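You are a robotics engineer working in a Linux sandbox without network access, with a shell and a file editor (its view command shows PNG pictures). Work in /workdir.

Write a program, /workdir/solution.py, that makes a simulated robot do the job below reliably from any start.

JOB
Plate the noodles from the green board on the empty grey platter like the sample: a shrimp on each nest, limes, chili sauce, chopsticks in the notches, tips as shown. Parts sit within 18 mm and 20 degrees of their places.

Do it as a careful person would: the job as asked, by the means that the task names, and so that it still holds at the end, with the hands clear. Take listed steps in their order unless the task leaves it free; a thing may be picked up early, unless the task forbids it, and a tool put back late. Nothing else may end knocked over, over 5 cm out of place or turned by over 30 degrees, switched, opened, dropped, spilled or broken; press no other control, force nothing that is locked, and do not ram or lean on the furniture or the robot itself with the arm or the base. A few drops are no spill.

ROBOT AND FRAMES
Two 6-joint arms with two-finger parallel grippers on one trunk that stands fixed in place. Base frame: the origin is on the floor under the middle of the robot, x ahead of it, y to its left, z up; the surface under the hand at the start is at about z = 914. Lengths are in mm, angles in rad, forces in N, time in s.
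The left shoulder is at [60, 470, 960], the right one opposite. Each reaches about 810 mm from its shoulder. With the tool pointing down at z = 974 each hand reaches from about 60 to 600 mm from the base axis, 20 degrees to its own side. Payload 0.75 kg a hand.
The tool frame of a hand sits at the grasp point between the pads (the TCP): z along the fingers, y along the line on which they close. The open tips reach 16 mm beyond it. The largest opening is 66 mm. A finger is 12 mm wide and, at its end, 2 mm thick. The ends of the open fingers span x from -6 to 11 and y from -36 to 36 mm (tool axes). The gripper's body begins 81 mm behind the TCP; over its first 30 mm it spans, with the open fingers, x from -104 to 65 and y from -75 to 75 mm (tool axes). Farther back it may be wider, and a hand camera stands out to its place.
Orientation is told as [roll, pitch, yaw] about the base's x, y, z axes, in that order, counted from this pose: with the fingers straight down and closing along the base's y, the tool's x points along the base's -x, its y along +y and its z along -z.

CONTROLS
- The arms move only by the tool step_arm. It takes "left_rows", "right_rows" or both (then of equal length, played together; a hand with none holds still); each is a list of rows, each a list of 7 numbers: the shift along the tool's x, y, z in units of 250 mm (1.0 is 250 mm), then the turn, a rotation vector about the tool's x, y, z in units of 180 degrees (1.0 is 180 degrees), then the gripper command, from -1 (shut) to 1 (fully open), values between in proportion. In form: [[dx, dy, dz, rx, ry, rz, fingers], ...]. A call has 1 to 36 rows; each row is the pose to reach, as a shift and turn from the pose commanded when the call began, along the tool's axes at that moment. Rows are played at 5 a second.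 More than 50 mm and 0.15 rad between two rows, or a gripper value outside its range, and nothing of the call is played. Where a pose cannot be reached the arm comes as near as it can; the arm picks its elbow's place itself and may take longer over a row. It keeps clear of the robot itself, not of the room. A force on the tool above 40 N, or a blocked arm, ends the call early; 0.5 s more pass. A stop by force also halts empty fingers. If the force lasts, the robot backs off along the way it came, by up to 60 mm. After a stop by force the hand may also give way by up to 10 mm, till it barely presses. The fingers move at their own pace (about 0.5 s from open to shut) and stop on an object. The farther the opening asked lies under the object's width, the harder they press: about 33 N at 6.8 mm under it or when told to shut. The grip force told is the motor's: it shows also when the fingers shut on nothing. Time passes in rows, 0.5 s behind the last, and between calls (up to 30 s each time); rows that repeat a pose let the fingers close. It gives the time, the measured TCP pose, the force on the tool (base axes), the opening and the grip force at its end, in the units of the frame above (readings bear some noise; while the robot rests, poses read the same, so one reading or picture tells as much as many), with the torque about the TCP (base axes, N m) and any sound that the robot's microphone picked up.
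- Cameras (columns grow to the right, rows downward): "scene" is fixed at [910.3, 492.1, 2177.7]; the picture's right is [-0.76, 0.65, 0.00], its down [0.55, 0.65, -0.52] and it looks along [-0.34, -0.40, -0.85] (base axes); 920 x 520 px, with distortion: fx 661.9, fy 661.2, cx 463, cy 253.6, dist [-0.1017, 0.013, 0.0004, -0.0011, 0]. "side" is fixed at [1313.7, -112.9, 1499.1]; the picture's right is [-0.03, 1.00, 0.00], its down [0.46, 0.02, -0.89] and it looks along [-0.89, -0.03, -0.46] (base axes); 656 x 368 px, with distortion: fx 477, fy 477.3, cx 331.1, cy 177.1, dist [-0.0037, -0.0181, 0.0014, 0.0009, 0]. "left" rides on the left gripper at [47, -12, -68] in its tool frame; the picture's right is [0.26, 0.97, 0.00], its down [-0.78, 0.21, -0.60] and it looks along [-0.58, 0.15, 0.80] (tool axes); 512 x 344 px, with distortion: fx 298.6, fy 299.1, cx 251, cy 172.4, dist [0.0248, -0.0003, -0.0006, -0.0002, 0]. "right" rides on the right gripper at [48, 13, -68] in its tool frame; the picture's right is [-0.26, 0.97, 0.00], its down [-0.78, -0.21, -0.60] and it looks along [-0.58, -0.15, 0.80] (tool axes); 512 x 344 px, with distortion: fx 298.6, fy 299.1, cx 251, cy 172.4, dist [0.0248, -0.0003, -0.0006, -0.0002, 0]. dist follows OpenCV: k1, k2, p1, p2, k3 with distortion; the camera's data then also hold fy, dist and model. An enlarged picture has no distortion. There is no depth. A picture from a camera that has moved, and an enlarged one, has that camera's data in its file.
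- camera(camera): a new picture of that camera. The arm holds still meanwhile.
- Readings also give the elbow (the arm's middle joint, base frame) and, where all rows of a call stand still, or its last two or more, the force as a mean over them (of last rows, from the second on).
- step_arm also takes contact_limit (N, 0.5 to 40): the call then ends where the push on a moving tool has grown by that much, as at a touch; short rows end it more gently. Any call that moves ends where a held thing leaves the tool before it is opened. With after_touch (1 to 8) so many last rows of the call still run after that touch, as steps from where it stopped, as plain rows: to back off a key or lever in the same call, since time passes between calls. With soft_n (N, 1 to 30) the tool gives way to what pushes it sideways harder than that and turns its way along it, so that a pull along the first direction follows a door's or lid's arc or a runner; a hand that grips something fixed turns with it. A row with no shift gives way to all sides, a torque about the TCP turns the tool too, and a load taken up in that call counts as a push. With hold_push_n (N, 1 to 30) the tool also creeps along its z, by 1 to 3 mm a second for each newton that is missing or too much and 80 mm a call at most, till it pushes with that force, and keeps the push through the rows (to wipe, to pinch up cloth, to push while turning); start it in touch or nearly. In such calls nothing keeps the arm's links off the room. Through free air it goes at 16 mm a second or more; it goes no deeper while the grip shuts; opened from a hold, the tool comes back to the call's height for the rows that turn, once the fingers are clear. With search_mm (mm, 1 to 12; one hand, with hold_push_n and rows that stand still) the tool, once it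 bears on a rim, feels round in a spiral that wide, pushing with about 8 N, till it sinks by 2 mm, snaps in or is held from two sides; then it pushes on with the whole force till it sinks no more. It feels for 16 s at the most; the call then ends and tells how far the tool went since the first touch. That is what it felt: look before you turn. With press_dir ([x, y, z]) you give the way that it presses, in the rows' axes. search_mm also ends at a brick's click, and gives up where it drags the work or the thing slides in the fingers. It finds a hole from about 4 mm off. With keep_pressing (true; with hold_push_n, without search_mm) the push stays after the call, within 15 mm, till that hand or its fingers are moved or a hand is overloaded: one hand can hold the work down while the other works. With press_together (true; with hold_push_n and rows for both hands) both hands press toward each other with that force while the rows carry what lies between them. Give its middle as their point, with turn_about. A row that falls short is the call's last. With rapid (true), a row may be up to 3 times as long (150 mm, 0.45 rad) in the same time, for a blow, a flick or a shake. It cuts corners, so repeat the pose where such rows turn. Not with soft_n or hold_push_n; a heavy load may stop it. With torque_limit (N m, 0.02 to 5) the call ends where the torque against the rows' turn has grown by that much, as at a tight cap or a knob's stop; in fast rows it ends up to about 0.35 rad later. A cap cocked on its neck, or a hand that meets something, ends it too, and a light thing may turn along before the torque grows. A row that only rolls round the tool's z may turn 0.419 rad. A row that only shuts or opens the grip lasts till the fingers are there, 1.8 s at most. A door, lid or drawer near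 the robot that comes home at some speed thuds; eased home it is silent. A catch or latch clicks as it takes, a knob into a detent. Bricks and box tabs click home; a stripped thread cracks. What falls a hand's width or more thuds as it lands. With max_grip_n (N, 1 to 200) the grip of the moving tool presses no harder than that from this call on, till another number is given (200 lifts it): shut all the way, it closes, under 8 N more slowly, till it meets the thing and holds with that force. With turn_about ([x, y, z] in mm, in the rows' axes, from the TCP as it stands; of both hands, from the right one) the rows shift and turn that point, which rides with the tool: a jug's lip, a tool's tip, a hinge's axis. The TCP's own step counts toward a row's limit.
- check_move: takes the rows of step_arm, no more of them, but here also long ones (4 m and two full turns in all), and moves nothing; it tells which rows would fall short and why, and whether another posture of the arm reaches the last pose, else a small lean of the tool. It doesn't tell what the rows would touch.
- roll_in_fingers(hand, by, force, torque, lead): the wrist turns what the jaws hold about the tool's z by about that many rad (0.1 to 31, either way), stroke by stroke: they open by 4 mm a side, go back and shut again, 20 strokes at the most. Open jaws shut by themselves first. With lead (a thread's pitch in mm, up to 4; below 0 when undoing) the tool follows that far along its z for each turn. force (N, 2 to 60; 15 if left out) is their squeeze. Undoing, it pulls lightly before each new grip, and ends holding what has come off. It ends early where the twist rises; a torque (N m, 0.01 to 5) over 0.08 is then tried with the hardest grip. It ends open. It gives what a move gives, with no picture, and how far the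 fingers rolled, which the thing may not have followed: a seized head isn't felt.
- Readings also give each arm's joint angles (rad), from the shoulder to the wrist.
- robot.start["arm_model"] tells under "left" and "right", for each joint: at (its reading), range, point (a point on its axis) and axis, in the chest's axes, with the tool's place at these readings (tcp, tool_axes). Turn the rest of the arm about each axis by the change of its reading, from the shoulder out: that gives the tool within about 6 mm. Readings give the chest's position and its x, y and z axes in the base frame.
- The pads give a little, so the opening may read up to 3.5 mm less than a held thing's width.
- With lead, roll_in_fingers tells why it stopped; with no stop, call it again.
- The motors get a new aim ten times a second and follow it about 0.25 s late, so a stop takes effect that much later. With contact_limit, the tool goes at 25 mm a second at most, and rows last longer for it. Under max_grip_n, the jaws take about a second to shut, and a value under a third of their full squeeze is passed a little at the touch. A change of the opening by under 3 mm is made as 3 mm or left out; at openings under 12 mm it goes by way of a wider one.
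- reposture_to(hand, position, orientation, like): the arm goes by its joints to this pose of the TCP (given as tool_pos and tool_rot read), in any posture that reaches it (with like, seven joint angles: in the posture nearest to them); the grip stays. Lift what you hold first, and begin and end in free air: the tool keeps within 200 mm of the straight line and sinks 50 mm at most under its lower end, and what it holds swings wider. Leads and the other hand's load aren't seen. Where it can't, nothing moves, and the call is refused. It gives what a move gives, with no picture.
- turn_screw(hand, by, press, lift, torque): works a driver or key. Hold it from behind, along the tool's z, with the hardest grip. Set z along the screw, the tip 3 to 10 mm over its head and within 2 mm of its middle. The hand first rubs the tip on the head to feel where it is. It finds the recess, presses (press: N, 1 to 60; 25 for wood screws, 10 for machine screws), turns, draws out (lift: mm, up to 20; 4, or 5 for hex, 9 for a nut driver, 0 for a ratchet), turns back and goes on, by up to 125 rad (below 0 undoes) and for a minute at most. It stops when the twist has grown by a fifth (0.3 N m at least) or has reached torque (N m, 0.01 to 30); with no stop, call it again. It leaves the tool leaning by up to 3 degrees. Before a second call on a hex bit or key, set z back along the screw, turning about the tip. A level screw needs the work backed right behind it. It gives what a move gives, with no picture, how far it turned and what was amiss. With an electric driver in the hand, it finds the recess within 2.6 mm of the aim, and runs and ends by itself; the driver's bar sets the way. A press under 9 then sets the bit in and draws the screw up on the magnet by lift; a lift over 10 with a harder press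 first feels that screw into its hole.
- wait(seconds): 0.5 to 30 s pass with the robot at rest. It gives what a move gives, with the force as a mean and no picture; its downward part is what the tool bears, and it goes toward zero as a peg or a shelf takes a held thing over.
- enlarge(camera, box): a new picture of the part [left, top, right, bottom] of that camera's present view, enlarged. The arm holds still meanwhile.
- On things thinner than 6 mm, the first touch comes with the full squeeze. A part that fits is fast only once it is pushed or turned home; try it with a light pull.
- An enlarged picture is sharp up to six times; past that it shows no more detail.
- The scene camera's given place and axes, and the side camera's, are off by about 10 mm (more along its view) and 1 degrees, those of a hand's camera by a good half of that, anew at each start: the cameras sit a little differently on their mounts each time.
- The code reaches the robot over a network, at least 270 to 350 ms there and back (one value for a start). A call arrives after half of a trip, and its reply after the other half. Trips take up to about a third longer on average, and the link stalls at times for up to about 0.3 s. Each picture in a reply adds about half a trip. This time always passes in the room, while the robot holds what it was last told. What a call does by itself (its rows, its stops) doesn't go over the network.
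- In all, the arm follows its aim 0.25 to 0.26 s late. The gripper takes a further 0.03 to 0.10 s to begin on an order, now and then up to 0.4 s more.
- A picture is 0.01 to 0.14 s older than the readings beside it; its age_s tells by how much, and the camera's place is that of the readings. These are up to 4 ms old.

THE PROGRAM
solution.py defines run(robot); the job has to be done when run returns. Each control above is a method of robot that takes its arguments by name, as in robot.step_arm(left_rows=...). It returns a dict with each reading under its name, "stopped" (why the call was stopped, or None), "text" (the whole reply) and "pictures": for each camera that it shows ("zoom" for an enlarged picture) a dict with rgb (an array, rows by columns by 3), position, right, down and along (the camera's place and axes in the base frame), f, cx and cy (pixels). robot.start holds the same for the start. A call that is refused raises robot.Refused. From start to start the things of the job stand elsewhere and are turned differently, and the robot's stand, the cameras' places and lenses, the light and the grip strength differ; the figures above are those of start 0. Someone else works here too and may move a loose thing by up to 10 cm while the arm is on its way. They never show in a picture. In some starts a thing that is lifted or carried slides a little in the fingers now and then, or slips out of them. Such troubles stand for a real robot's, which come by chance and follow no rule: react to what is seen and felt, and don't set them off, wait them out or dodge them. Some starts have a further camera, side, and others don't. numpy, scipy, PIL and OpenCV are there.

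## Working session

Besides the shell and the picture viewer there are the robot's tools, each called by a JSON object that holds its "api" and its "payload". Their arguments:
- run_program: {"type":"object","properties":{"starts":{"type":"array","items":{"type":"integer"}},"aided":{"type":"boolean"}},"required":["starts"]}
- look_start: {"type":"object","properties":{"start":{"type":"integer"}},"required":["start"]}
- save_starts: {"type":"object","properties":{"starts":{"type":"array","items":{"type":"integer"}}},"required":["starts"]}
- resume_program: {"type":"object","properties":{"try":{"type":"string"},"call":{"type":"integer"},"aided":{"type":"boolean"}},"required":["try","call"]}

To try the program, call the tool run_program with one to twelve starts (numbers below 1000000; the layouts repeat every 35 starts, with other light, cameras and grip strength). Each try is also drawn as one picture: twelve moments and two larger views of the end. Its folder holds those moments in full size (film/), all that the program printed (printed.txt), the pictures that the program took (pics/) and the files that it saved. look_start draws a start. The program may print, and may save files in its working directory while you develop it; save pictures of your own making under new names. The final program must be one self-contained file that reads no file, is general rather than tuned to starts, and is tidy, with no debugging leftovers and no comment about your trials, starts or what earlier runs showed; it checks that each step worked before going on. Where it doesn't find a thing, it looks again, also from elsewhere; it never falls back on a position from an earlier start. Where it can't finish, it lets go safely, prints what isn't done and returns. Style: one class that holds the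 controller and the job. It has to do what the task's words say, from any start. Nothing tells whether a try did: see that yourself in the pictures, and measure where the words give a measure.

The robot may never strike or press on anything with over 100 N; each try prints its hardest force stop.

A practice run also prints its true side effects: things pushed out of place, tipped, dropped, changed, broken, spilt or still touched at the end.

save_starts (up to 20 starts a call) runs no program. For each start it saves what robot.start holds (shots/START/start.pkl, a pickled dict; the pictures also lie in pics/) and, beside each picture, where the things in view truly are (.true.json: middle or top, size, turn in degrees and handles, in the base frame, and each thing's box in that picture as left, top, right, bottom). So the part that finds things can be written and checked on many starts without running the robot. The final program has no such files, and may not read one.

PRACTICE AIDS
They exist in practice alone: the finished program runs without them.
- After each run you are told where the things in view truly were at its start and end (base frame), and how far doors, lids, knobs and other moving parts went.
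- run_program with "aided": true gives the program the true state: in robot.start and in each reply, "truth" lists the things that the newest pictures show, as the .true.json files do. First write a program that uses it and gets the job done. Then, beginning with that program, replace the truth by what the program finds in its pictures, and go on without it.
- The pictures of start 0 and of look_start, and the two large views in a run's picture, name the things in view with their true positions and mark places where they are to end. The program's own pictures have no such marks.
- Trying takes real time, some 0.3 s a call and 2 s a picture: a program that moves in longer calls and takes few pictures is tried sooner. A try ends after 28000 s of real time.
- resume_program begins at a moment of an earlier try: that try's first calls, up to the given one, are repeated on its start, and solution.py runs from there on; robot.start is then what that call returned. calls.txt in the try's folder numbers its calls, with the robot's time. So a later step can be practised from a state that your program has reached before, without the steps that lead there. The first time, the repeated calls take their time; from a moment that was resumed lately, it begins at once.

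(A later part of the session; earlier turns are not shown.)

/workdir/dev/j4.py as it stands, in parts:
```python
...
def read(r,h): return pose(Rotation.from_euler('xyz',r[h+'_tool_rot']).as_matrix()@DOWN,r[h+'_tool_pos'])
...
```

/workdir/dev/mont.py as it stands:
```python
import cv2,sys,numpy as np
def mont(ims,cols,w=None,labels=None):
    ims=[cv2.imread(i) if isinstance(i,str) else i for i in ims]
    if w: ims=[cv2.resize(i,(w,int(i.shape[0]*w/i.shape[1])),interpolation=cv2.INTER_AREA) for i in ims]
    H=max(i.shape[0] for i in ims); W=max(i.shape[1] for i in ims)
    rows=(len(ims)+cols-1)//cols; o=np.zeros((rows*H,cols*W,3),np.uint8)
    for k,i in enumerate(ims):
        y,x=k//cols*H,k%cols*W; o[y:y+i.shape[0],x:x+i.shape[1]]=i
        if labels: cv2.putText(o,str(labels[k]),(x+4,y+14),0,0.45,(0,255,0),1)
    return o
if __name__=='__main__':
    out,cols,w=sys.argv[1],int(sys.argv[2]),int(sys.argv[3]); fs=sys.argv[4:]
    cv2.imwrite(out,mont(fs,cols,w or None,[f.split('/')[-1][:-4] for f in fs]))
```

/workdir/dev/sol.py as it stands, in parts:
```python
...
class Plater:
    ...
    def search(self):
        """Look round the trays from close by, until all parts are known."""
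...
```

```bash
cd /workdir/dev; cat > lm.py <<'E'
# per-attempt table of picks of one kind
import sys,re,glob
kind=sys.argv[1]
for d in sorted(sum([glob.glob(f'/workdir/runs/{a}*') for a in sys.argv[2:]],[])):
    T=open(d+'/dbg.txt').read(); o=[]
    for b in re.split(r'\n(?=\[\d+ \d+s\] MOVE )',T)[1:]:
        h=b.split('\n')[0].split()
        if h[3]!=kind: continue
        if h[5]=='shove': o.append('~'); continue
        g=re.findall(r'grip w([\d.]+) tilt (\d+)',b); f=re.findall(r'fingers 0 -> ([\d.]+)',b); ln=re.search(r'lean (\d+)',b)[1]
        if not f: o.append('(noclose)'); continue
        o.append(f"{h[0][1:]}{h[4][0]}:w{float(g[-1][0]):.0f}t{g[-1][1]}{'L'+ln if int(ln)>3 else ''}:{float(f[0]):.1f}{'✗' if 'PICK FAILED' in b else 'D' if 'held thing' in b else ''}")
    print(d.split('_start')[-1],' '.join(o))
E
python lm.py lime 023
```

```text
210 (noclose) (noclose) 234l:w52t16:49.4 252r:w22t11:19.5 ~ 287l:w22t8:20.0 308r:w22t8:20.0
211 284l:w52t48:49.9 (noclose) ~ 325r:w22t25:19.9
213 213l:w22t18:19.8 ~ 246l:w22t8:19.8✗ 261l:w22t8:19.8✗ 277l:w22t18:19.5✗ 291l:w22t8:19.8✗ 307l:w22t11:19.8✗ 325l:w22t8:19.8✗ 342l:w22t18:19.8✗ 358l:w22t8:19.8✗ 373l:w22t8:19.8✗ (noclose) ~ 405l:w22t8:19.8✗ 557l:w22t8:19.8✗ 572l:w22t18:19.8✗ 590l:w22t18:19.5✗ 606l:w52t0:50.7
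214 257r:w52t24:41.7✗ 270r:w52t16:49.3 (noclose) ~ (noclose) ~ ~ 336r:w22t18:19.6
215 (noclose) ~ 288l:w22t8:20.1 312r:w22t8:20.1 ~ 349l:w22t33:19.8 372r:w22t8:19.8
216 269l:w52t16:49.8 290r:w22t41:19.8 314l:w52t0:49.8 337l:w52t0:49.5 360l:w52t0:49.5 381l:w52t0:49.8 405l:w52t0:49.5 428l:w52t0:49.5 452l:w52t0:49.5 471l:w52t0:49.5 492l:w52t0:49.5 513l:w52t0:48.9 537l:w52t0:49.8 559l:w52t0:50.4 636r:w22t49:20.1 658l:w22t33:19.5 677r:w22t25:19.5
219 257l:w22t8:19.8 278r:w22t11:20.1 ~ 308l:w52t16:0.0✗ 328l:w52t8:0.0✗ 345l:w52t0:50.2 366r:w22t11:19.8
221 214r:w22t25:19.5 ~ 250l:w22t33:19.5 273r:w22t18:19.8
223 294l:w22t18:19.6 316r:w52t8:49.6 ~ 351l:w22t33:20.0
236 (noclose) (noclose) (noclose) (noclose) ~ 292l:w52t40:48.6D ~ ~ ~ ~ ~ ~ ~ 397l:w22t41:20.0 477l:w22t41:19.7 ~ ~ (noclose) (noclose) (noclose) 550l:w52t48:0.0✗ 570l:w22t41:19.4 596l:w52t40:49.7 624l:w52t40:49.4 ~ ~ 674l:w52t8:49.4✗ (noclose) ~ 707l:w52t8:49.7 729r:w22t25:19.7 752r:w22t25:19.2
```

```bash
cd /workdir/runs/023_start236; awk '/^\[259 /{p=1} /^\[421 /{p=0} p' dbg.txt | grep -v "see scene p[0-9]* b[0-9]* $\|PLACES\|   move l [68] \|move l 42\|move l 10\|upd shrimp" | cut -c1-165 | head -120
```

```text
[259 603s] MOVE lime left final cost 5.1 [341.6 311.6 924.4] lean 0 -> [589.   25.7 930.4] err [-7.   3.  -4.6] yaw 7 tilt 0/36
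[259 603s]   grip w52.0 tilt 40 at [332.7 309.7 932.6]
[260 613s]    move l 36 to [302.6 303.1 969.3] err [-0.2 -0.7 -0.2] 0.7 up 0.8 w 64.3 0.1   
[261 613s]   see left b8  
        upd lime [352.2 310.1 925.6] by 10.8/16 m0.82 e0.88 err [ 3.6  1.4 -3.4] yaw 0 tilt 15/36
[261 613s]   grip None
[261 613s] PICK FAILED
[263 620s]   see scene p10 b10  
        upd lime [340.5 310.8 924.4] by 11.8/15 m0.67 e0.48 err [-8.1  2.3 -4.6] yaw -3 tilt 0/36
[264 620s] MOVE lime left final cost 5.6 [340.5 310.8 924.4] lean 0 -> [589.   25.6 930.4] err [-8.1  2.2 -4.6] yaw -3 tilt 0/36
[264 620s]   grip w52.0 tilt 40 at [331.4 310.5 932.6]
[265 629s]    move l 36 to [300.6 309.4 969.3] err [-1.4 -1.2  1.5] 0.6 up 1.9 w 64.3 0.1   
[266 629s]   see left b9  
        upd lime [352.  310.7 925.7] by 11.5/15 m0.83 e0.82 err [ 3.4  2.2 -3.3] yaw -1 tilt 15/36
[266 629s]   grip None
[266 629s] PICK FAILED
[268 636s]   see scene p10 b10  
        upd lime [341.9 310.6 924.4] by 10.1/15 m0.71 e0.39 err [-6.6  2.1 -4.6] yaw 2 tilt 0/36
[269 636s]   see scene p10 b10  
        upd lime [345.2 310.6 924.4] by 3.3/3 m0.76 e0.19 err [-3.4  2.1 -4.6] yaw 5 tilt 0/36
[269 636s] MOVE lime left final cost 7.6 [345.2 310.6 924.4] lean 0 -> [589.   25.6 930.4] err [-3.4  2.1 -4.6] yaw 5 tilt 0/36
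[269 636s]   grip w52.0 tilt 48 at [334.4 308.6 931.8]
[270 646s]    move l 36 to [299.3 302.2 963.9] err [-1.2 -0.2  0.7] 0.8 up 2.2 w 64.3 0.0   
[271 646s]   see left b9  
        upd lime [347.4 307.4 924.4] by 3.9/3 m0.70 e0.16 err [-1.  -1.1 -4.6] yaw 8 tilt 0/36
[271 646s]   grip None
[271 646s] PICK FAILED
[273 652s]   see scene p10 b10  
        upd lime [340.8 312.8 924.4] by 8.6/7 m0.69 e0.39 err [-7.7  4.4 -4.6] yaw 2 tilt 0/36
[274 652s] MOVE lime left final cost 7.5 [340.8 312.8 924.4] lean 0 -> [588.9  25.6 930.4] err [-7.7  4.4 -4.6] yaw 2 tilt 0/36
[274 652s]   grip w52.0 tilt 40 at [331.8 311.8 932.6]
[275 662s]    move l 36 to [301.2 308.1 969.3] err [ 0.9 -1.   1.2] 0.7 up 2.6 w 64.3 0.1   
[276 662s]   see left b8  
        upd lime [351.6 309.7 926.5] by 11.5/17 m0.76 e0.92 err [ 3.   1.1 -2.5] yaw -8 tilt 13/36
[276 662s]   grip None
[276 662s] PICK FAILED
[278 669s]   see scene p10 b10  
        upd lime [342.3 310.4 924.4] by 9.6/17 m0.72 e0.46 err [-6.3  1.9 -4.6] yaw 2 tilt 0/36
[279 669s]   see scene p10 b10  
        upd lime [346.1 310.3 924.4] by 3.9/3 m0.78 e0.17 err [-2.5  1.8 -4.6] yaw 5 tilt 0/36
[279 669s] MOVE lime left shove cost 7.7 [540.4 199.9 929.8] lean 119 -> [502.9 197.1 942.5] err [ 1.2 -2.5 -4.2] yaw -176 tilt 119/0
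[280 679s]    move l 36 to [534.9 197.1 990.5] err [ 0.4 -2.7  1.1] 0.4 up -2.0 w 64.3 0.1   
[281 679s]   see left p10 b10  
        upd lime [540.2 199.7 929.1] by 0.7/5 m0.91 e1.00 err [ 1.2 -2.5 -4.9] yaw -180 tilt 116/0
[286 688s]    move l 5 to [502.9 197.1 942.5] err [ 1.3 -1.7  1.5] 0.5 up 0.3 w 64.3 0.0   
[287 689s]    move l 5 to [506.4 197.1 942.5] err [-0.6 -0.4  0.6] 0.2 up -1.3 w 64.3 0.0   
[288 690s]    fingers 64.9 -> 64.3 0.1 
[291 698s]   see scene p10 b10  
        NEW lime [521.6 204.7 934.4] m0.94 e0.98 err [0.7 0.6 0.4] yaw -2 tilt 0/0
[292 698s]   see scene p10 b10  
        upd lime [343.5 309.8 924.4] by 2.5/12 m0.66 e0.26 err [-5.   1.5 -4.6] yaw -7 tilt 0/36
[292 698s] MOVE lime left final cost 6.0 [521.7 204.7 934.4] lean 0 -> [589.   25.5 930.4] err [0.7 0.5 0.4] yaw -2 tilt 0/0
[292 698s]   grip w52.0 tilt 40 at [517.5 212.7 942.6]
[293 708s]    move l 36 to [503.2 240.1 979.3] err [-1.2 -2.4 -0.7] 0.1 up 1.0 w 64.3 0.0   
[294 708s]   see left p9 b10  
        upd lime [522.  205.1 934.4] by 0.5/1 m0.97 e0.91 err [1.1 0.7 0.4] yaw -1 tilt 0/0
[294 708s]   grip w52.0 tilt 40 at [517.7 213.1 942.6]
[298 715s]    move l 3 to [517.7 213.1 941.6] err [ 0.7 -0.2  1.1] 0.3 up 3.2 w 64.3 0.5   
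[299 716s]    move l 3 to [517.7 213.1 940.6] err [ 0.7 -0.2  2.1] 0.3 up 3.0 w 64.3 0.1   
[300 717s]    move l 3 to [517.7 213.1 939.6] err [ 0.9 -0.4  3.1] 0.2 up 3.9 w 64.3 0.1   
[301 720s]    fingers 0 -> 48.6 10.4 
[302 721s]    move l 3 to [519.2 212.6 951.6] err [ 0.7 -0.3 -2.5] 0.1 up -3.2 w 48.3 10.6   
[303 722s]    fingers 0 -> 48.3 10.4 
[304 727s]    move l 24 to [586.7  33.  952.7] err [-1.7 -0.7 -1.8] 0.5 up 0.7 w 47.2 10.6   
[305 727s]   held lime shift(tool) [ 0.7 -1.1  0.4] turn [ 3.8 -3.4  5.6] m0.92 e0.94 err [ 1.2 -1.6 -0.3] yaw -1 tilt 3/2
[305 727s]   see left p10  
        LOST shrimp [619.3 -57.7 957.6] m0.42
[309 736s]    fingers 59.6 -> 59.4 0.1 
[311 739s]   see left p9  
        NEW shrimp [ 678.5 -149.2  921.6] m0.93 e0.31 err [ 60.8 -94.4 -35.4] yaw 31 tilt 0/0
[313 746s]   see scene p10 b10  
        NEW shrimp [619.4 -57.4 957.6] m0.93 e0.72 err [ 2.2 -2.1  0.6] yaw -0 tilt 0/0 
        NEW lime [579.5  41.2 930.4] m0.90 e0.79 err [ 0.8 -0.4  0.4] yaw -1 tilt 1/0 
        LOST shrimp [ 678.5 -149.2  921.6] m-0.67
[314 746s] MOVE lime left shove cost 13.3 [579.6  41.3 930.4] lean 1 -> [555.9  26.2 952.2] err [ 0.8 -0.3  0.4] yaw -1 tilt 1/0
[315 758s]    move l 36 to [560.5  66.8 992.9] err [-3.7 -1.1  0.6] 0.5 up -0.9 w 64.5 0.0   
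[316 758s]   see left p10  
        upd lime [581.6  37.7 930.4] by 4.1/1 m0.55 e0.09 err [ 2.9 -4.   0.4] yaw -2 tilt 0/0
[319 765s]    move l 5 to [555.9  26.2 952.2] err [0.2 1.2 1.8] 0.4 up 0.3 w 64.5 0.1   
[320 766s]    move l 5 to [558.4  28.7 952.2] err [ 0.  -0.2  1.3] 0.3 up -2.8 w 64.5 0.1   
[321 768s]    fingers 64.1 -> 64.5 0.0 
[324 777s]   see scene p10 b10  
        NEW lime [579.7  41.1 930.4] m0.89 e0.74 err [ 1.  -0.5  0.4] yaw 0 tilt 1/0
[325 777s]   see scene p10 b10  
        upd lime [342.5 313.1 924.4] by 3.4/6 m0.72 e0.32 err [-6.2  4.4 -4.6] yaw 6 tilt 0/36
[325 777s] MOVE lime left shove cost 13.4 [579.7  41.1 930.4] lean 1 -> [556.   26.  952.2] err [ 1.  -0.5  0.4] yaw 0 tilt 1/0
[326 788s]    move l 36 to [560.7  66.6 992.9] err [ 0.  -0.4  0.1] 0.6 up -0.3 w 64.5 0.0   
[327 788s]   see left p10  
        upd lime [578.3  41.2 930.1] by 1.5/3 m0.57 e0.56 err [-0.4 -0.4  0.1] yaw -2 tilt 0/0
[332 797s]    move l 5 to [556.   26.  952.2] err [0.5 0.3 0. ] 0.2 up 2.1 w 64.5 0.1   
[333 798s]    move l 5 to [558.5  28.5 952.2] err [-1.2 -0.9  0.1] 0.2 up -0.6 w 64.5 0.0   
[334 799s]    fingers 64.1 -> 64.5 0.2 
[337 808s]   see scene p10 b10  
        NEW lime [578.   38.  930.4] m0.86 e0.75 err [ 0.4 -0.6  0.4] yaw 1 tilt 0/0
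[338 808s] MOVE lime left shove cost 13.4 [578.1  38.  930.4] lean 0 -> [554.5  23.  950.1] err [ 0.4 -0.5  0.4] yaw 1 tilt 0/0
[339 820s]    move l 36 to [559.1  63.6 992.9] err [-1.3 -0.  -2.6] 0.2 up -0.9 w 64.5 0.1   
[340 820s]   see left p10  
        upd lime [577.1  38.7 930.4] by 1.2/1 m0.66 e0.57 err [-0.7 -0.1  0.4] yaw -0 tilt 0/0
[343 827s]    move l 5 to [554.5  23.  950.1] err [1.2 1.2 2. ] 0.3 up 1.4 w 64.5 0.1   
[344 828s]    move l 5 to [557.   25.5 952.2] err [-0.3 -0.3  2.6] 0.2 up -1.0 w 64.5 0.0   
[345 830s]    fingers 63.7 -> 64.5 0.1 
[348 839s]   see scene p10 b10  
        NEW lime [577.3  35.9 930.4] m0.87 e0.80 err [0.5 0.2 0.4] yaw 0 tilt 0/0
[349 839s]   see scene p10 b10  
        upd lime [346.3 309.5 924.4] by 5.4/5 m0.75 e0.19 err [-2.5  0.6 -4.6] yaw 1 tilt 0/36
[349 839s] MOVE lime left shove cost 13.5 [577.3  35.9 930.4] lean 0 -> [553.8  21.  948. ] err [0.5 0.2 0.4] yaw 0 tilt 0/0
[350 850s]    move l 36 to [558.5  61.6 992.9] err [-4.5 -0.6  1. ] 0.5 up -1.3 w 64.5 0.0   
[351 850s]   see left p10  
        upd lime [575.6  36.4 930.4] by 1.8/4 m0.75 e0.62 err [-1.1  0.7  0.4] yaw -3 tilt 0/0
[356 859s]    move l 5 to [553.8  21.  948. ] err [-0.1  2.5  0.4] 0.3 up 1.1 w 64.5 0.1   
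[357 860s]    move l 5 to [556.3  23.5 950.1] err [-0.7  1.9 -2.4] 0.2 up 0.0 w 64.5 0.0   
[358 861s]    fingers 63.3 -> 64.5 0.1 
[361 870s]   see scene p10 b10  
        NEW lime [577.3  33.3 930.4] m0.89 e0.92 err [ 0.6 -0.5  0.4] yaw 0 tilt 0/0
[362 870s]   see scene p10 b10  
        upd lime [348.9 309.2 929.4] by 5.7/36 m0.83 e0.98 err [0.  0.2 0.4] yaw 2 tilt 36/36
[362 870s] MOVE lime left shove cost 13.7 [577.4  33.3 930.4] lean 0 -> [554.   18.5 945.1] err [ 0.6 -0.4  0.4] yaw 0 tilt 0/0
[363 882s]    move l 36 to [558.6  59.1 992.9] err [-1.7  1.5 -1.6] 0.3 up -0.3 w 64.5 0.0   
[364 882s]   see left p10  
        upd lime [576.1  33.7 930.4] by 1.3/3 m0.89 e0.77 err [-0.7 -0.   0.4] yaw -3 tilt 0/0
```

```bash
cd /workdir/runs; grep -n "WRONG" 023*/dbg.txt | cut -c1-100; python ../dev/mont.py /tmp/m.png 4 480 $(grep "WRONG" 023*/dbg.txt | sed -E 's/(.*)dbg.txt:\[([0-9]+) .*/\1 \2/' | awk '{printf "%sv%03d.jpg ",$1,$2}' | cut -d' ' -f1-16)
```

```text
023_start211/dbg.txt:275:[214 543s]   see left b2 WRONG
023_start219/dbg.txt:234:[187 448s]   see left p1 b10 WRONG
023_start219/dbg.txt:414:[324 759s]   see scene p10 b3 WRONG
023_start219/dbg.txt:437:[341 797s]   see scene p10 b2 WRONG
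023_start221/dbg.txt:436:[345 844s]   see right p10 b0 WRONG
023_start223/dbg.txt:116:[97 257s]   see right p10 b1 WRONG 
023_start223/dbg.txt:195:[154 383s]   see right p10 b2 WRONG 
023_start223/dbg.txt:211:[165 406s]   see right p3 b8 WRONG
023_start223/dbg.txt:218:[172 420s]   see right p10 b3 WRONG 
023_start223/dbg.txt:269:[205 500s]   see right p1 WRONG
023_start236/dbg.txt:570:[408 993s]   see left p4 WRONG 
023_start236/dbg.txt:711:[515 1242s]   see scene p10 b1 WRONG
023_start236/dbg.txt:729:[531 1273s]   see scene p10 b1 WRONG
023_start236/dbg.txt:790:[564 1361s]   see scene p10 b2 WRONG
```

View /tmp/m.png

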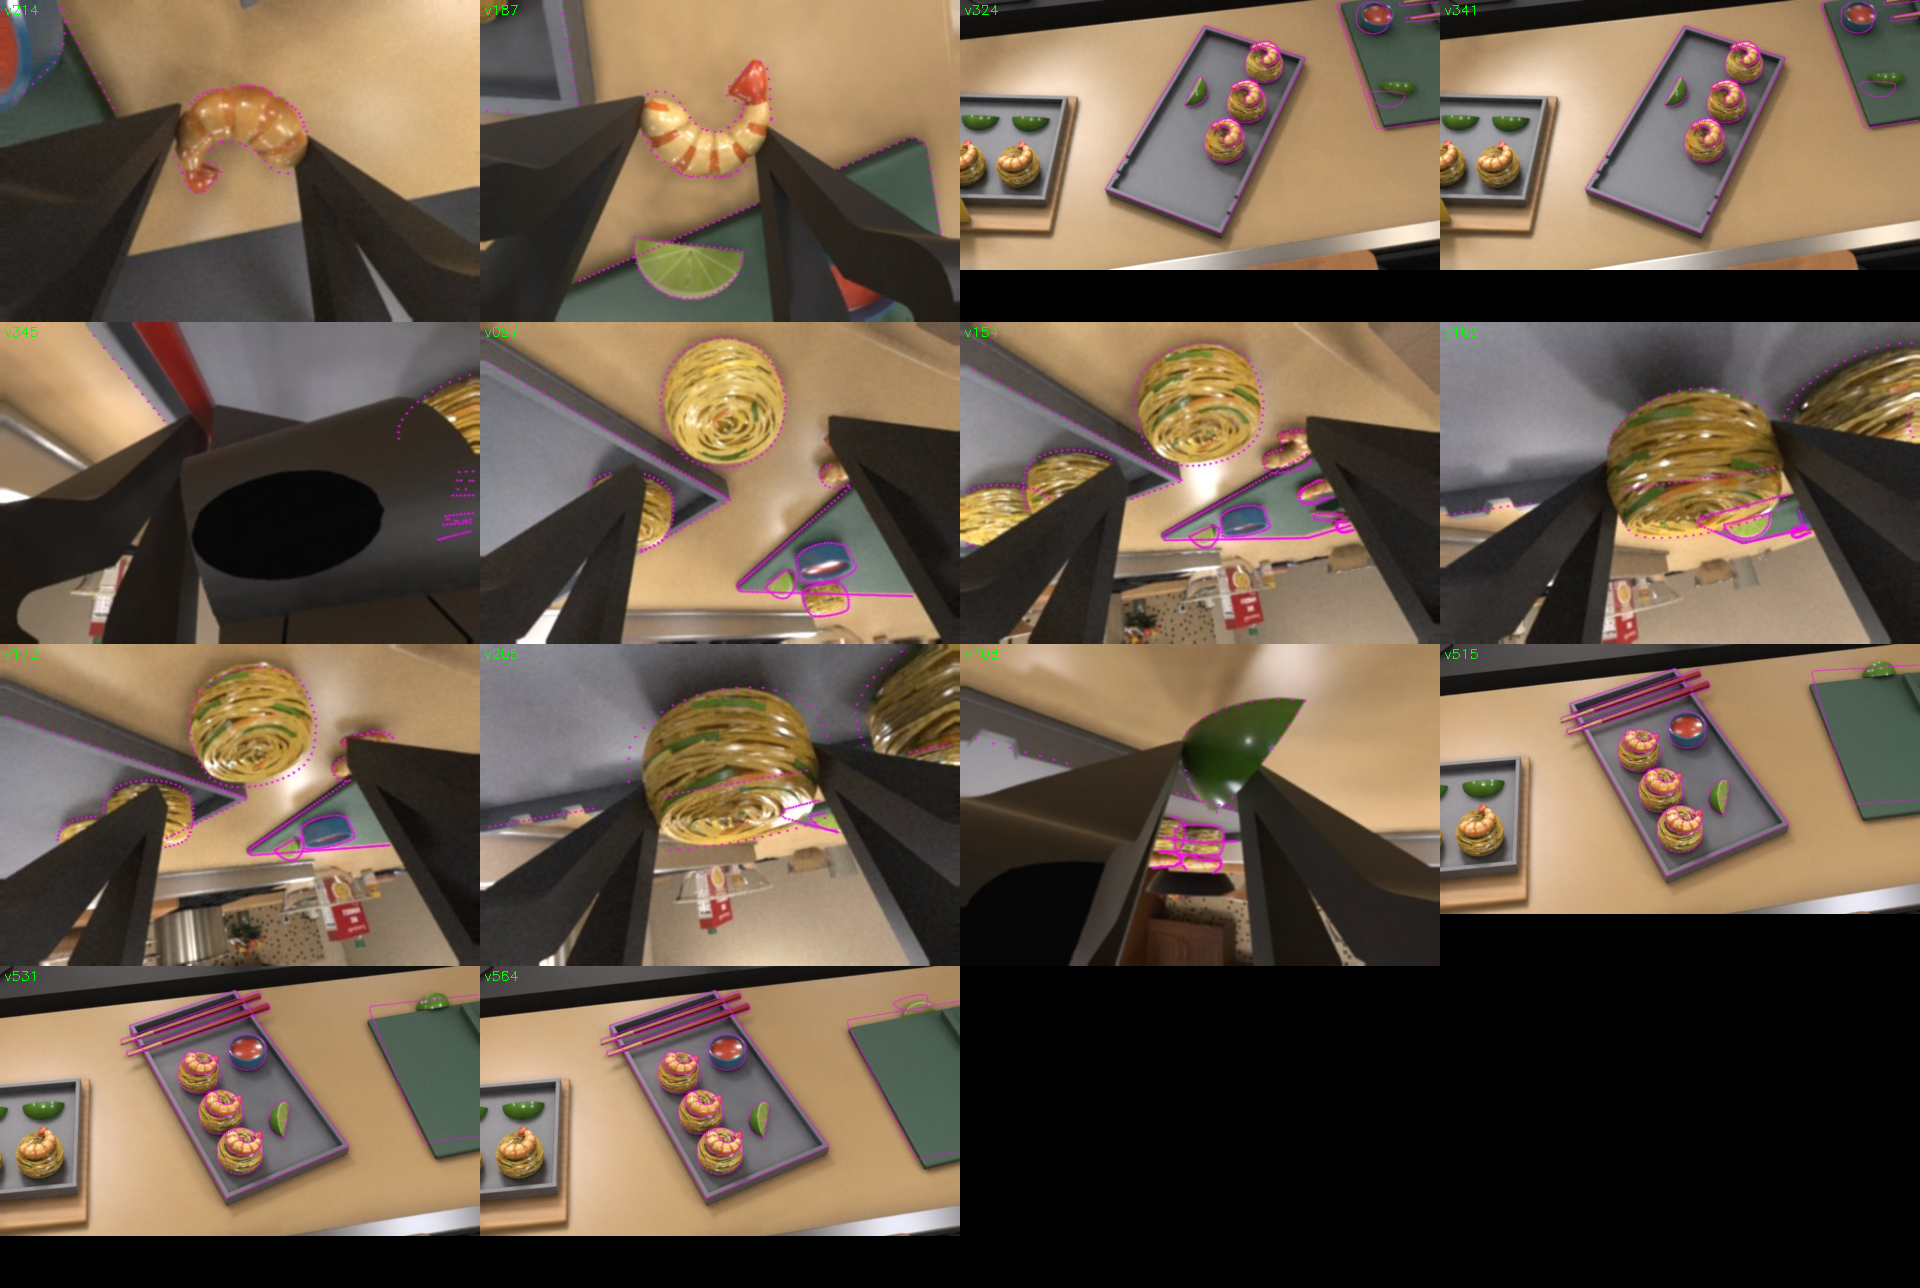

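```bash
cd /workdir/runs/023_start219; awk '/^\[297 /{p=1} /^\[329 /{p=0} p' dbg.txt | grep -v "see scene p[0-9]* b[0-9]* $\|PLACES\|move l 42\|upd shrimp" | cut -c1-165 | head -60; cd ../023_start236;  awk '/^\[503 /{p=1} /^\[520 /{p=0} p' dbg.txt | grep -v "see scene p[0-9]* b[0-9]* $\|PLACES\|move l 42\|upd shrimp" | cut -c1-165 | head -60; python ../../dev/mont.py /tmp/m.png 3 600 ../023_start219/v308.jpg ../023_start219/v310.jpg ../023_start219/v327.jpg v503.jpg v505.jpg v518.jpg
```

```text
[297 689s] MOVE lime left shove cost 11.2 [590.4 116.4 931.1] lean 20 -> [516.5 127.3 941.2] err [-0.7  0.9  0.1] yaw 4 tilt 20/20
[298 700s]    move l 36 to [583.5 152.7 981.9] err [-0.7 -2.1 -1.9] 0.3 up -1.3 w 63.4 0.0   
[299 700s]   see left b10  
        upd lime [590.2 115.4 929.7] by 1.8/5 m0.85 e0.98 err [-0.6  0.1 -1.3] yaw 1 tilt 17/20
[300 702s]    move l 8 to [583.5 146.4 971.7] err [ 0.5  1.8 -1.1] 0.2 up 1.1 w 63.4 0.0   
[301 705s]    move l 6 to [583.5 127.3 941.2] err [0.8 0.7 0.3] 0.2 up -1.6 w 63.4 0.1   
[302 709s]    move l 5 to [516.5 127.3 941.2] err [0.6 1.4 0.9] 0.3 up -0.0 w 63.4 0.1   
[303 710s]    move l 5 to [523.9 127.3 941.2] err [-1.   0.5  0.9] 0.4 up -1.2 w 63.4 0.0   
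[304 712s]    fingers 63.0 -> 63.4 0.0 
[305 714s]    move l 10 to [522.9 154.2 984.6] err [-0.3  1.6 -0.5] 0.2 up -2.9 w 63.4 0.0   
[307 720s]   see scene p10 b10  
        NEW lime [536.8 110.5 934.4] m0.96 e1.00 err [-0.1 -1.   0.4] yaw 0 tilt 0/0
[308 720s] MOVE lime left relay cost 3.9 [536.9 110.5 934.4] lean 0 -> [405.   30.  924.4] err [-0.  -1.   0.4] yaw 0 tilt 0/0
[308 720s]   grip w52.0 tilt 16 at [534.3 111.2 942.8]
[309 731s]    move l 36 to [521.4 114.4 989. ] err [-0.8 -3.   1.2] 0.2 up -1.8 w 63.4 0.0   
[310 731s]   see left b10  
        upd lime [537.  111.1 934.4] by 0.6/0 m0.95 e0.94 err [-0.7 -0.5  0.4] yaw 0 tilt 0/0
[310 731s]   grip w52.0 tilt 16 at [534.4 111.7 942.8]
[311 733s]    move l 8 to [524.8 114.1 977.4] err [-0.2  1.5  2. ] 0.2 up 1.8 w 63.4 0.1   
[312 735s]    move l 6 to [534.4 111.7 944.8] err [-0.9  1.3  0.4] 0.3 up 1.4 w 63.4 0.0   
[313 736s]    move l 6 to [534.4 111.7 944.8] err [-0.6  1.1 -1.4] 0.1 up -1.3 w 63.4 0.1   
[314 737s]    move l 6 to [534.4 111.7 944.8] err [ 0.8 -0.4 -0.1] 0.0 up -1.4 w 63.4 0.1   
[315 738s]    move l 3 to [534.4 111.7 941.8] err [ 0.6 -0.5  3.7] 0.0 up 0.3 w 63.4 0.0   
[316 740s]    move l 3 to [534.4 111.7 940.8] err [ 0.5 -0.5  4.9] 0.0 up 0.6 w 63.4 0.1   
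[317 741s]    move l 3 to [534.4 111.7 939.8] err [ 0.4 -0.5  4.2] 0.0 up 0.2 w 63.4 0.1   
[318 742s]    move l 3 to [534.4 111.7 938.8] err [ 0.2 -0.5  3.6] 0.2 up 1.9 w 63.4 0.1   
[319 744s]    move l 3 to [534.4 111.7 937.8] err [ 0.5 -0.5  4.5] 0.6 up 5.4 w 63.4 0.0   
[320 749s]    fingers 0 -> 0.0 1.6 
[321 751s]    fingers 64.0 -> 63.7 0.0 
[322 753s]    move l 10 to [517.2 108.6 990.6] err [ 1.  -0.6 -1.3] 0.2 up -2.5 w 64.0 0.1   
[322 753s] PICK FAILED
[324 759s]   see scene p10 b3 WRONG
[327 759s]   see scene p10 b10  
        upd lime [528.4 129.2 934.4] by 11.7/7 m0.92 e0.06 err [ 6.8 -7.8  0.4] yaw 7 tilt 0/0
[328 759s]   see scene p10 b10  
        upd lime [522.5 131.7 934.4] by 6.4/7 m0.93 e1.00 err [ 0.8 -5.3  0.4] yaw 0 tilt 0/0
[328 759s] MOVE lime left relay cost 3.9 [522.5 131.7 934.4] lean 0 -> [405.   30.  924.4] err [ 0.8 -5.3  0.4] yaw 0 tilt 0/0
[328 759s]   grip w52.0 tilt 8 at [522.1 131.8 942.2]
[503 1212s] MOVE lime left shove cost 8.2 [348.7 309.2 929.4] lean 36 -> [387.1 274.9 942.5] err [0.  0.2 0.4] yaw 2 tilt 36/36
[504 1221s]    move l 36 to [350.3 311.7 990.5] err [2.2 0.7 2. ] 0.5 up 1.7 w 59.7 0.0   
[505 1221s]   see left b10  
        upd lime [348.8 310.  928. ] by 1.6/3 m0.89 e0.74 err [-0.3  0.7 -1. ] yaw -0 tilt 36/36
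[506 1223s]    move l 8 to [350.3 311.7 978.5] err [ 0.7 -0.9  3. ] 0.5 up 1.8 w 59.7 0.1   
[507 1226s]    move l 6 to [350.3 311.7 942.5] err [ 2.3 -1.7  2.4] 0.6 up 1.6 w 59.7 0.2   
[508 1227s]    move l 6 to [350.3 311.7 942.5] err [ 1.8 -1.5  1.5] 0.4 up -0.3 w 59.7 0.1   
[509 1228s]    move l 6 to [350.3 311.7 942.5] err [ 1.3 -0.8  1.7] 0.4 up 0.4 w 59.7 0.1   
[510 1232s]    move l 5 to [387.1 274.9 942.5] err [-2.5  0.2  0.7] 0.4 up 1.1 w 59.9 1.9   
[511 1233s]    move l 5 to [383.  279.  942.5] err [1.  0.2 1.8] 0.6 up -0.5 w 59.7 0.1   
[512 1234s]    fingers 59.6 -> 59.7 0.1 
[513 1236s]    move l 10 to [383.3 279.8 994.1] err [ 0.2 -0.1  0.3] 0.4 up -2.2 w 59.7 0.1   
[515 1242s]   see scene p10 b1 WRONG
[518 1242s]   see scene p9 b10  
        NEW lime [372.7 288.4 929.3] m0.82 e0.98 err [-13.8  -4.2  -0.7] yaw 5 tilt 43/43
[519 1242s] MOVE lime left shove cost 8.0 [372.8 288.4 929.3] lean 43 -> [404.9 260.3 942.5] err [-13.8  -4.2  -0.7] yaw 5 tilt 43/43
```

View /tmp/m.png

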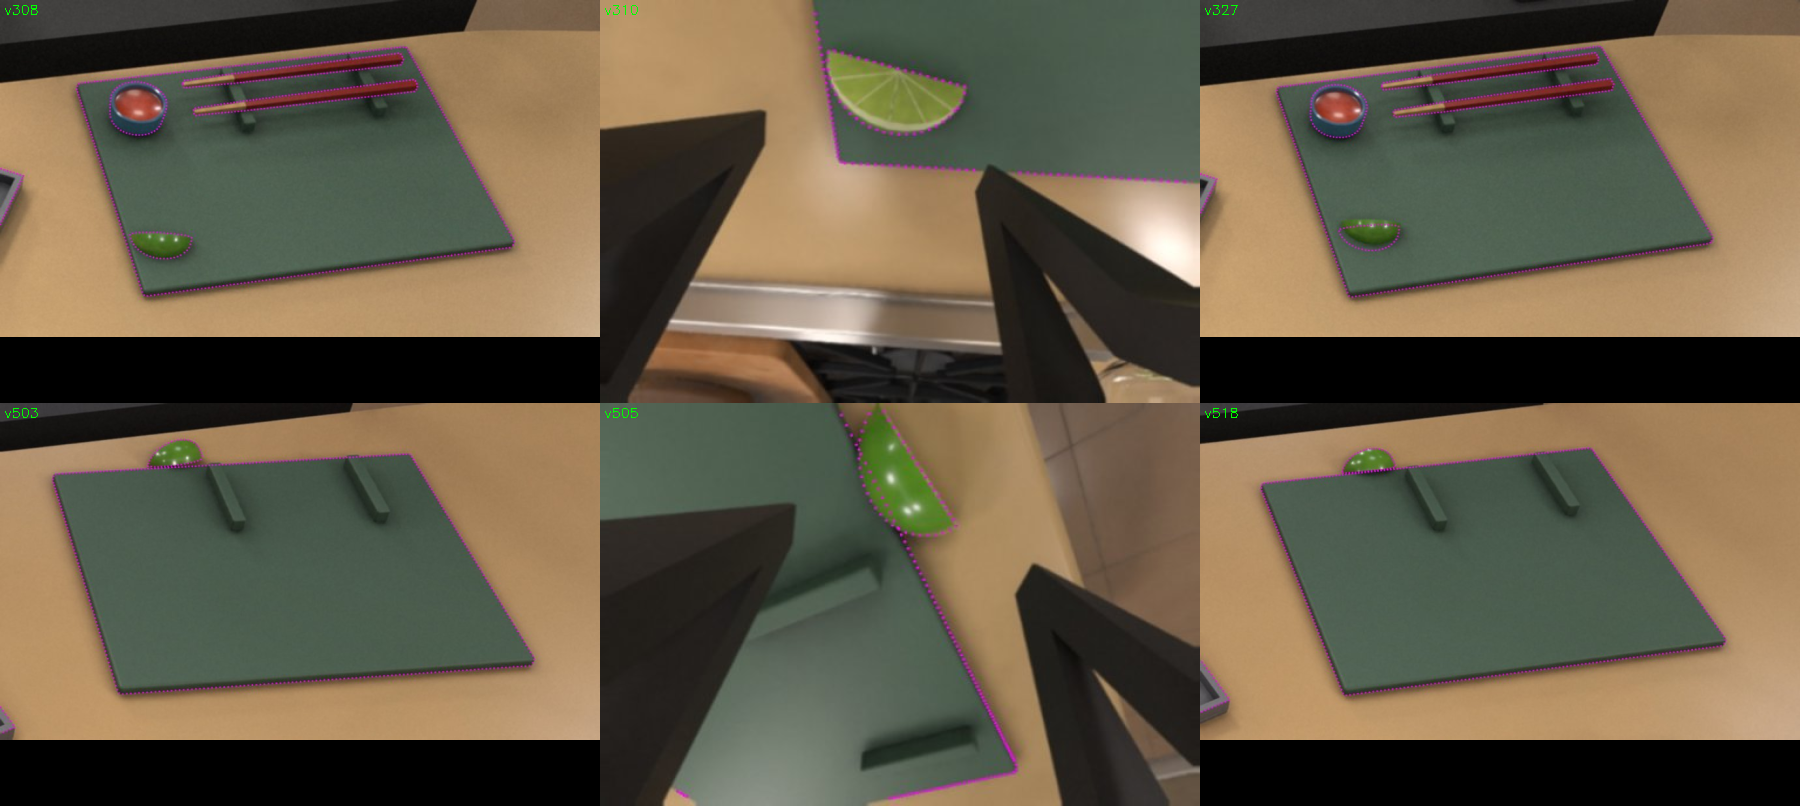

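```bash
cd /workdir/runs/023_start223; awk '/^\[410 /{p=1} p' dbg.txt | grep -v "see scene p[0-9]* b[0-9]* $\|PLACES\|move [lr] 42\|upd shrimp\|move [lr] [1368] \|move [lr] 10\|move [lr] 36" | cut -c1-150 | head -70; grep -n -B3 -A8 "held thing" dbg.txt | grep -v "PLACES" | cut -c1-170 | sed -n 1,50p
```

```text
[410 976s] MOVE stick left relay cost 5.4 [438.7 334.  941.9] lean 0 -> [360.   60.  918.1] err [-0.6  1.5 -0.1] yaw 0 tilt 0/0
[410 976s]   grip w7.4 tilt 0 at [438.2 346.9 955.9]
[412 987s]   see left b10  
        upd stick [437.9 333.3 941.9] by 1.1/0 m0.98 e0.99 err [-0.6  0.9 -0.1] yaw 0 tilt 0/0
[412 987s]   grip w7.4 tilt 0 at [437.3 346.1 955.9]
[415 993s]    fingers 0 -> 5.5 22.9 
[417 996s]    fingers 0 -> 5.5 22.8 
[419 1009s]    move l 24 to [360.   46.7 945.9] err [-0.7  0.   1.4] 0.3 up 1.1 w 5.5 22.8   
[420 1009s]   see left p8 
[425 1016s]    fingers 16.5 -> 16.6 0.0 
[427 1018s]   see left p10  
        upd stick [361.4  59.8 918.1] by 1.2/0 m0.90 e0.40 err [1.7 1.4 0.1] yaw -1 tilt 0/0
[430 1025s] MOVE stick right final cost 2.4 [361.1  60.4 918.1] lean 0 -> [ 653.4 -170.1  932. ] err [1.3 1.8 0.1] yaw -1 tilt 0/0
[430 1025s]   grip w7.4 tilt 16 at [360.9  24.2 932.8]
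[432 1038s]   see right p10 b9  
        upd stick [360.5  62.3 918.1] by 2.0/1 m0.93 e0.34 err [0.6 3.4 0.1] yaw -0 tilt 0/0
[432 1038s]   grip w7.4 tilt 16 at [360.6  26.2 932.8]
[436 1045s]    fingers 0 -> 5.9 23.1 
[438 1048s]    fingers 0 -> 5.9 23.6 
[439 1054s]    move r 24 to [ 633.4 -200.2  961.5] err [ 0.3 -1.4  1.4] 0.2 up 0.9 w 5.9 23.4   
[440 1054s]   see right p8 
[443 1058s]    fingers 16.9 -> 16.6 0.1 
[445 1060s]   see right p9  
        upd stick [ 651.7 -171.9  931.2] by 3.1/2 m0.90 e0.69 err [ 0.7 -2.   1.2] yaw -92 tilt 2/90
[447 1067s]   see scene p10 b10  
        upd stick [ 653.6 -170.2  932. ] by 2.7/2 m0.86 e0.93 err [ 2.7 -0.3  2. ] yaw -91 tilt 0/90
[448 1067s] MOVE stick left relay cost 4.7 [402.5 332.7 941.9] lean 0 -> [360.   90.  918.1] err [-0.6  1.  -0.1] yaw 0 tilt 0/0
[448 1067s]   grip w7.4 tilt 0 at [401.9 345.5 955.9]
[450 1076s]   see left b10  
        upd stick [401.5 336.2 941.9] by 3.7/0 m0.97 e0.93 err [-0.8  4.9 -0.1] yaw 0 tilt 0/0
[450 1076s]   grip w7.4 tilt 0 at [401.  349.1 955.9]
[454 1083s]    fingers 0 -> 5.5 22.9 
[456 1086s]    fingers 0 -> 5.5 23.1 
[458 1099s]    move l 24 to [360.   78.  947.3] err [ 0.6 -2.1  2.3] 0.2 up 1.6 w 5.5 22.9   
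[459 1099s]   see left  
[463 1104s]    fingers 16.5 -> 16.3 0.0 
[465 1106s]   see left p9  
        upd stick [361.1  90.5 918.1] by 0.5/0 m0.92 e0.43 err [ 1.4 -4.9  0.1] yaw -1 tilt 0/0
[468 1114s] MOVE stick right final cost 1.8 [360.9  90.8 918.1] lean 0 -> [ 630.2 -158.9  932. ] err [ 1.2 -4.6  0.1] yaw -1 tilt 0/0
[468 1114s]   grip w7.4 tilt 24 at [360.8  77.7 933.1]
[471 1127s]   see right b9  
        upd stick [360.2  85.2 918.1] by 5.6/1 m0.93 e0.21 err [ 0.2 -9.7  0.1] yaw 0 tilt 0/0
[471 1127s]   grip w7.4 tilt 24 at [360.4  72.1 933.1]
[474 1133s]    fingers 0 -> 5.5 22.8 
[476 1136s]    fingers 0 -> 5.5 22.9 
[477 1141s]    move r 24 to [ 622.8 -168.2  962.3] err [-0.3 -1.3 -2.5] 0.3 up -0.6 w 5.5 22.8   
[478 1141s]   see right p9 
[483 1148s]    fingers 16.5 -> 16.6 0.1 
[485 1150s]   see right p9  
        upd stick [ 627.4 -160.6  934.4] by 4.8/1 m0.76 e0.68 err [ -6.6 -13.9   4.4] yaw -90 tilt 0/90
[487 1157s]   see scene p10 b10  
        upd stick [ 632.5 -155.2  932. ] by 7.8/1 m0.74 e0.82 err [-1.5 -8.6  2. ] yaw -90 tilt 0/90
END []
44-[46 141s]    fingers 0 -> 54.0 3.6 
45-[47 142s]    move l 3 to [608.8 347.7 954.5] err [-0.2  0.2 -1.7] 0.2 up -2.7 w 53.6 3.4   
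46-[48 144s]    fingers 0 -> 53.6 4.0 
47:[49 147s]    move l 24 to [448.6 -27.6 955.5] err [152.2 281.6  34.1] 36.9 up 0.9 w 28.5 0.1 stopped in row 7 (left hand): the held thing left the tool; the comman  
48-[50 148s]    fingers 0 -> 0.4 0.1 
49-[51 150s]    fingers 0 -> 0.4 0.0 
50-[52 151s]    fingers 65.0 -> 65.1 0.1 
51-[53 153s]    move l 10 to [ 582.4  261.4 1035.5] err [-0.5 -0.3 12.2] 1.4 up -2.0 w 65.1 0.0   
52-[54 153s]   see left b8 
53-[55 160s]    move l 42 to [ 250.  700. 1140.] err [-0.7  1.3  2.3] 0.4 up -0.0 w 65.1 0.1   
54-[56 160s]   see scene p9 b10 
55-[57 160s]   see scene p10 b9  
--
151-[121 308s]    fingers 0 -> 54.0 3.2 
152-[122 309s]    move l 3 to [598.5 249.8 953.3] err [ 0.6 -0.3  1.2] 0.1 up -3.6 w 54.0 3.4   
153-[123 310s]    fingers 0 -> 54.0 3.6 
154:[124 313s]    move l 24 to [360.2  -0.3 948.3] err [215.6 204.5  31.7] 30.6 up 1.7 w 33.7 0.1 stopped in row 5 (left hand): the held thing left the tool; the comman  
155-[125 315s]    fingers 0 -> 3.0 0.0 
156-[126 316s]    fingers 0 -> 0.0 17.8 
157-[127 318s]    fingers 65.0 -> 64.8 0.0 
158-[128 320s]    move l 10 to [ 563.5  210.7 1028. ] err [-0.4 -0.2 11.6] 1.0 up -2.0 w 64.8 0.0   
159-[129 320s]   see left b8  
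160-        NEW nest [591.2 233.  938.1] m0.84 e1.00 err [ 0.8  0.1 -0.9] yaw 0 tilt 8/0
161-[130 327s]    move l 42 to [ 250.  700. 1140.] err [ 1.7  1.3 -1. ] 0.5 up 0.4 w 64.8 0.1   
162-[131 327s]   see scene p9 b10 
--
237-[182 448s]    fingers 0 -> 53.6 3.2 
238-[183 449s]    move r 3 to [358.9   2.3 947.9] err [ 0.1  0.9 -0.9] 0.2 up -2.1 w 53.6 3.3   
239-[184 450s]    fingers 0 -> 53.6 3.3 
240:[185 453s]    move r 24 to [573.  -93.9 958.9] err [-153.4   86.5   30. ] 37.0 up 0.9 w 31.8 0.0 stopped in row 6 (right hand): the held thing left the tool; the comm
241-[186 455s]    fingers 0 -> 11.1 0.2 
242-[187 456s]    fingers 0 -> 0.0 5.8 
243-[188 458s]    fingers 64.6 -> 64.8 0.0 
244-[189 460s]    move r 10 to [ 406.2  -22.7 1034.5] err [ 0.3 -0.1 12.4] 1.4 up -3.1 w 64.8 0.0   
245-[190 460s]   see right p9 b10 
246-[191 467s]    move r 42 to [ 250. -700. 1140.] err [ 1.4  1.2 -0.3] 0.6 up -0.3 w 64.8 0.0   
247-[192 467s]   see scene p9 b10  
248-        NEW nest [356.6   7.8 929. ] m0.82 e0.73 err [-0.3 -0.1  0. ] yaw 0 tilt 0/0
--
318-[244 605s]    fingers 0 -> 40.3 3.1 
319-[245 607s]    move r 3 to [379.3  99.  942.9] err [0.1 1.2 1.2] 0.2 up -2.1 w 40.3 3.5   
320-[246 608s]    fingers 0 -> 40.3 3.4 
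321:[247 613s]    move r 24 to [579.1 -89.6 983.9] err [ 0.9 -3.5  0.6] 0.3 up 1.0 w 25.9 0.4 stopped in row 19 (right hand): the held thing left the tool; the comm  
322-[248 614s]    fingers 0 -> 8.1 0.4 
323-[249 615s]    fingers 0 -> 0.4 0.0 
324-[250 617s]    fingers 51.3 -> 51.1 0.0 
325-[251 619s]    move r 10 to [ 570.6 -118.4 1026.7] err [-0.4 -1.6 14.7] 1.7 up 0.0 w 51.1 0.0   
326-[252 619s]   see right p6 b9 
327-[253 627s]    move r 42 to [ 250. -700. 1140.] err [-3.8  4.3  1.5] 0.3 up -0.5 w 51.1 0.0   
328-[254 627s]   see scene p9 b10  
```

```bash
cd /workdir/dev; cat > ff.py <<'E'
import sys,re,glob,numpy as np
for d in sorted(sum([glob.glob(f'/workdir/runs/{a}*') for a in sys.argv[1:]],[])):
    T=open(d+'/dbg.txt').read(); o={}
    for b in re.split(r'\n(?=\[\d+ \d+s\] MOVE )',T)[1:]:
        h=b.split('\n')[0].split(); f=re.findall(r'fingers 0 -> ([\d.]+) ([\d.]+)',b)
        c=re.findall(r'move . 24 .* w ([\d.]+) ([\d.]+)',b)
        if len(f)>1 and 'PICK FAILED' not in b and c and 'held thing' not in b: o.setdefault(h[3],[]).append([float(f[0][0]),float(f[0][1]),float(c[-1][0])-float(f[0][0])])
    print(d.split('_start')[-1],' | '.join(f"{k[:2]} w{np.median(np.array(v)[:,0]):.1f} F{np.min(np.array(v)[:,1]):.1f}-{np.max(np.array(v)[:,1]):.1f} dw{np.min(np.array(v)[:,2]):.1f}" for k,v in o.items()))
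E
python ff.py 023; grep -h "held [nsd]" ../runs/023_start223/dbg.txt | cut -c1-130
```

```text
210 ne w53.3 F4.0-5.2 dw0.0 | sh w42.4 F4.0-4.9 dw0.0 | li w20.0 F9.1-9.9 dw-0.3 | di w50.2 F10.0-10.0 dw0.0 | st w5.5 F29.0-32.4 dw0.0
211 ne w53.4 F3.0-10.1 dw0.0 | sh w42.1 F3.3-5.0 dw-0.4 | li w34.9 F9.7-10.0 dw-0.8 | di w49.9 F10.0-10.0 dw0.0 | st w5.7 F28.3-33.2 dw0.0
213 ne w53.5 F3.6-5.5 dw-0.3 | sh w42.0 F3.8-5.0 dw-0.3 | li w35.2 F9.0-9.6 dw-0.3 | di w49.5 F10.1-10.1 dw0.0 | st w5.4 F24.7-31.0 dw0.0
214 ne w53.8 F3.5-4.5 dw0.0 | sh w42.7 F2.8-4.3 dw-1.1 | li w34.5 F9.6-10.0 dw-0.3 | di w50.1 F10.2-10.2 dw0.0 | st w5.3 F26.5-33.2 dw-0.3
215 ne w53.5 F3.6-5.3 dw-0.4 | sh w42.2 F4.0-5.1 dw0.0 | li w20.0 F9.8-10.0 dw-0.3 | di w49.8 F9.8-9.8 dw0.0 | st w5.9 F27.5-32.7 dw0.0
216 ne w53.2 F3.6-5.8 dw-0.3 | sh w41.5 F3.1-5.1 dw-0.3 | li w49.5 F9.0-10.4 dw-0.9 | di w50.1 F9.4-9.4 dw0.0 | st w5.6 F28.4-28.9 dw0.0
219 ne w53.1 F3.3-12.2 dw0.0 | sh w42.2 F3.2-4.3 dw-0.3 | li w20.0 F9.5-10.1 dw-0.4 | di w49.8 F9.5-9.5 dw0.0 | st w5.4 F23.0-29.9 dw0.0
221 ne w53.3 F3.4-5.4 dw-0.3 | sh w42.0 F3.0-4.7 dw0.0 | li w19.5 F9.3-9.4 dw-0.3 | di w49.3 F9.8-9.8 dw0.0 | st w5.3 F28.4-33.0 dw0.0
223 ne w53.6 F3.0-4.3 dw-0.4 | sh w42.2 F3.3-4.1 dw0.0 | li w20.0 F10.9-11.3 dw-0.4 | di w50.1 F10.4-10.8 dw0.0 | st w5.5 F22.8-23.1 dw0.0
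236 ne w53.2 F3.8-5.4 dw0.0 | sh w42.1 F3.1-4.5 dw-0.5 | li w19.9 F9.4-11.2 dw-0.8 | di w49.7 F11.0-11.0 dw-0.6 | st w5.6 F23.0-28.6 dw0.0
[70 190s]   held nest shift(tool) [-1.   0.8  0.9] turn [ 2.5 -2.4 -1.3] m0.78 e0.94 err [ 0.8 -1.6 -1.6] yaw 0 tilt 4/1
[87 230s]   held nest shift(tool) [-0.6 -0.1 -0.1] turn [-4.1  2.   1. ] m0.83 e0.74 err [-0.4 -1.6 -0.9] yaw 0 tilt 4/0
[106 273s]   held nest shift(tool) [-1.1  0.4  1.6] turn [-3.2  2.7  0.7] m0.83 e0.66 err [ 1.4 -1.  -0.1] yaw 0 tilt 5/0
[142 354s]   held nest shift(tool) [-1.8  0.6  0.7] turn [ 0.7 -5.  -0.5] m0.81 e0.79 err [ 0.4 -2.1 -1.8] yaw 0 tilt 5/5
[163 400s]   held nest shift(tool) [-0.3  2.1  0.6] turn [ 1.7  3.3 -0.9] m0.66 e0.60 err [0.3 0.7 1. ] yaw 0 tilt 4/1
[165 406s]   held nest shift(tool) [-1.6 -1.2  2.7] turn [-0.6 -2.2  0.2] m0.72 e0.76 err [-1.4  1.2  1.9] yaw 0 tilt 3/4
[203 494s]   held nest shift(tool) [ 5.5  1.2 -2.4] turn [-0.6  8.7  0.4] m0.70 e0.39 err [-6.1 -1.8  7.1] yaw 0 tilt 9/2
[205 500s]   held nest shift(tool) [ 0.6 -0.8 -0.6] turn [ 0.6  1.2 -0.5] m0.61 e0.41 err [-3.  -8.8  7.1] yaw 0 tilt 2/10
[227 559s]   held nest shift(tool) [ 0.5 -1.3  1.8] turn [ 0.5 -2.3  0.3] m0.84 e0.57 err [-2.5 -1.9  0.7] yaw 0 tilt 3/1
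[266 656s]   held shrimp shift(tool) [ 0.4 -1.8  0.2] turn [-9.2  0.3  0.7] m0.64 e0.39 err [-0.1  3.1  0.5] yaw -6 tilt 6/4
[286 707s]   held shrimp shift(tool) [-0.1  0.9  0.1] turn [3.4 2.4 0.1] m0.77 e0.50 err [-2.8  0.3  0. ] yaw 1 tilt 4/4
[383 918s]   held dish shift(tool) [-2.1  0.4  0.6] turn [-0.1  3.3  0.1] m0.79 e0.56 err [ 1.3 -0.9 -0.8] yaw 0 tilt 3/1
[402 962s]   held dish shift(tool) [-0.9 -0.1  0.3] turn [-0.1  0.3  0. ] m0.90 e1.00 err [ 1.  -1.7  1. ] yaw 0 tilt 0/0
```

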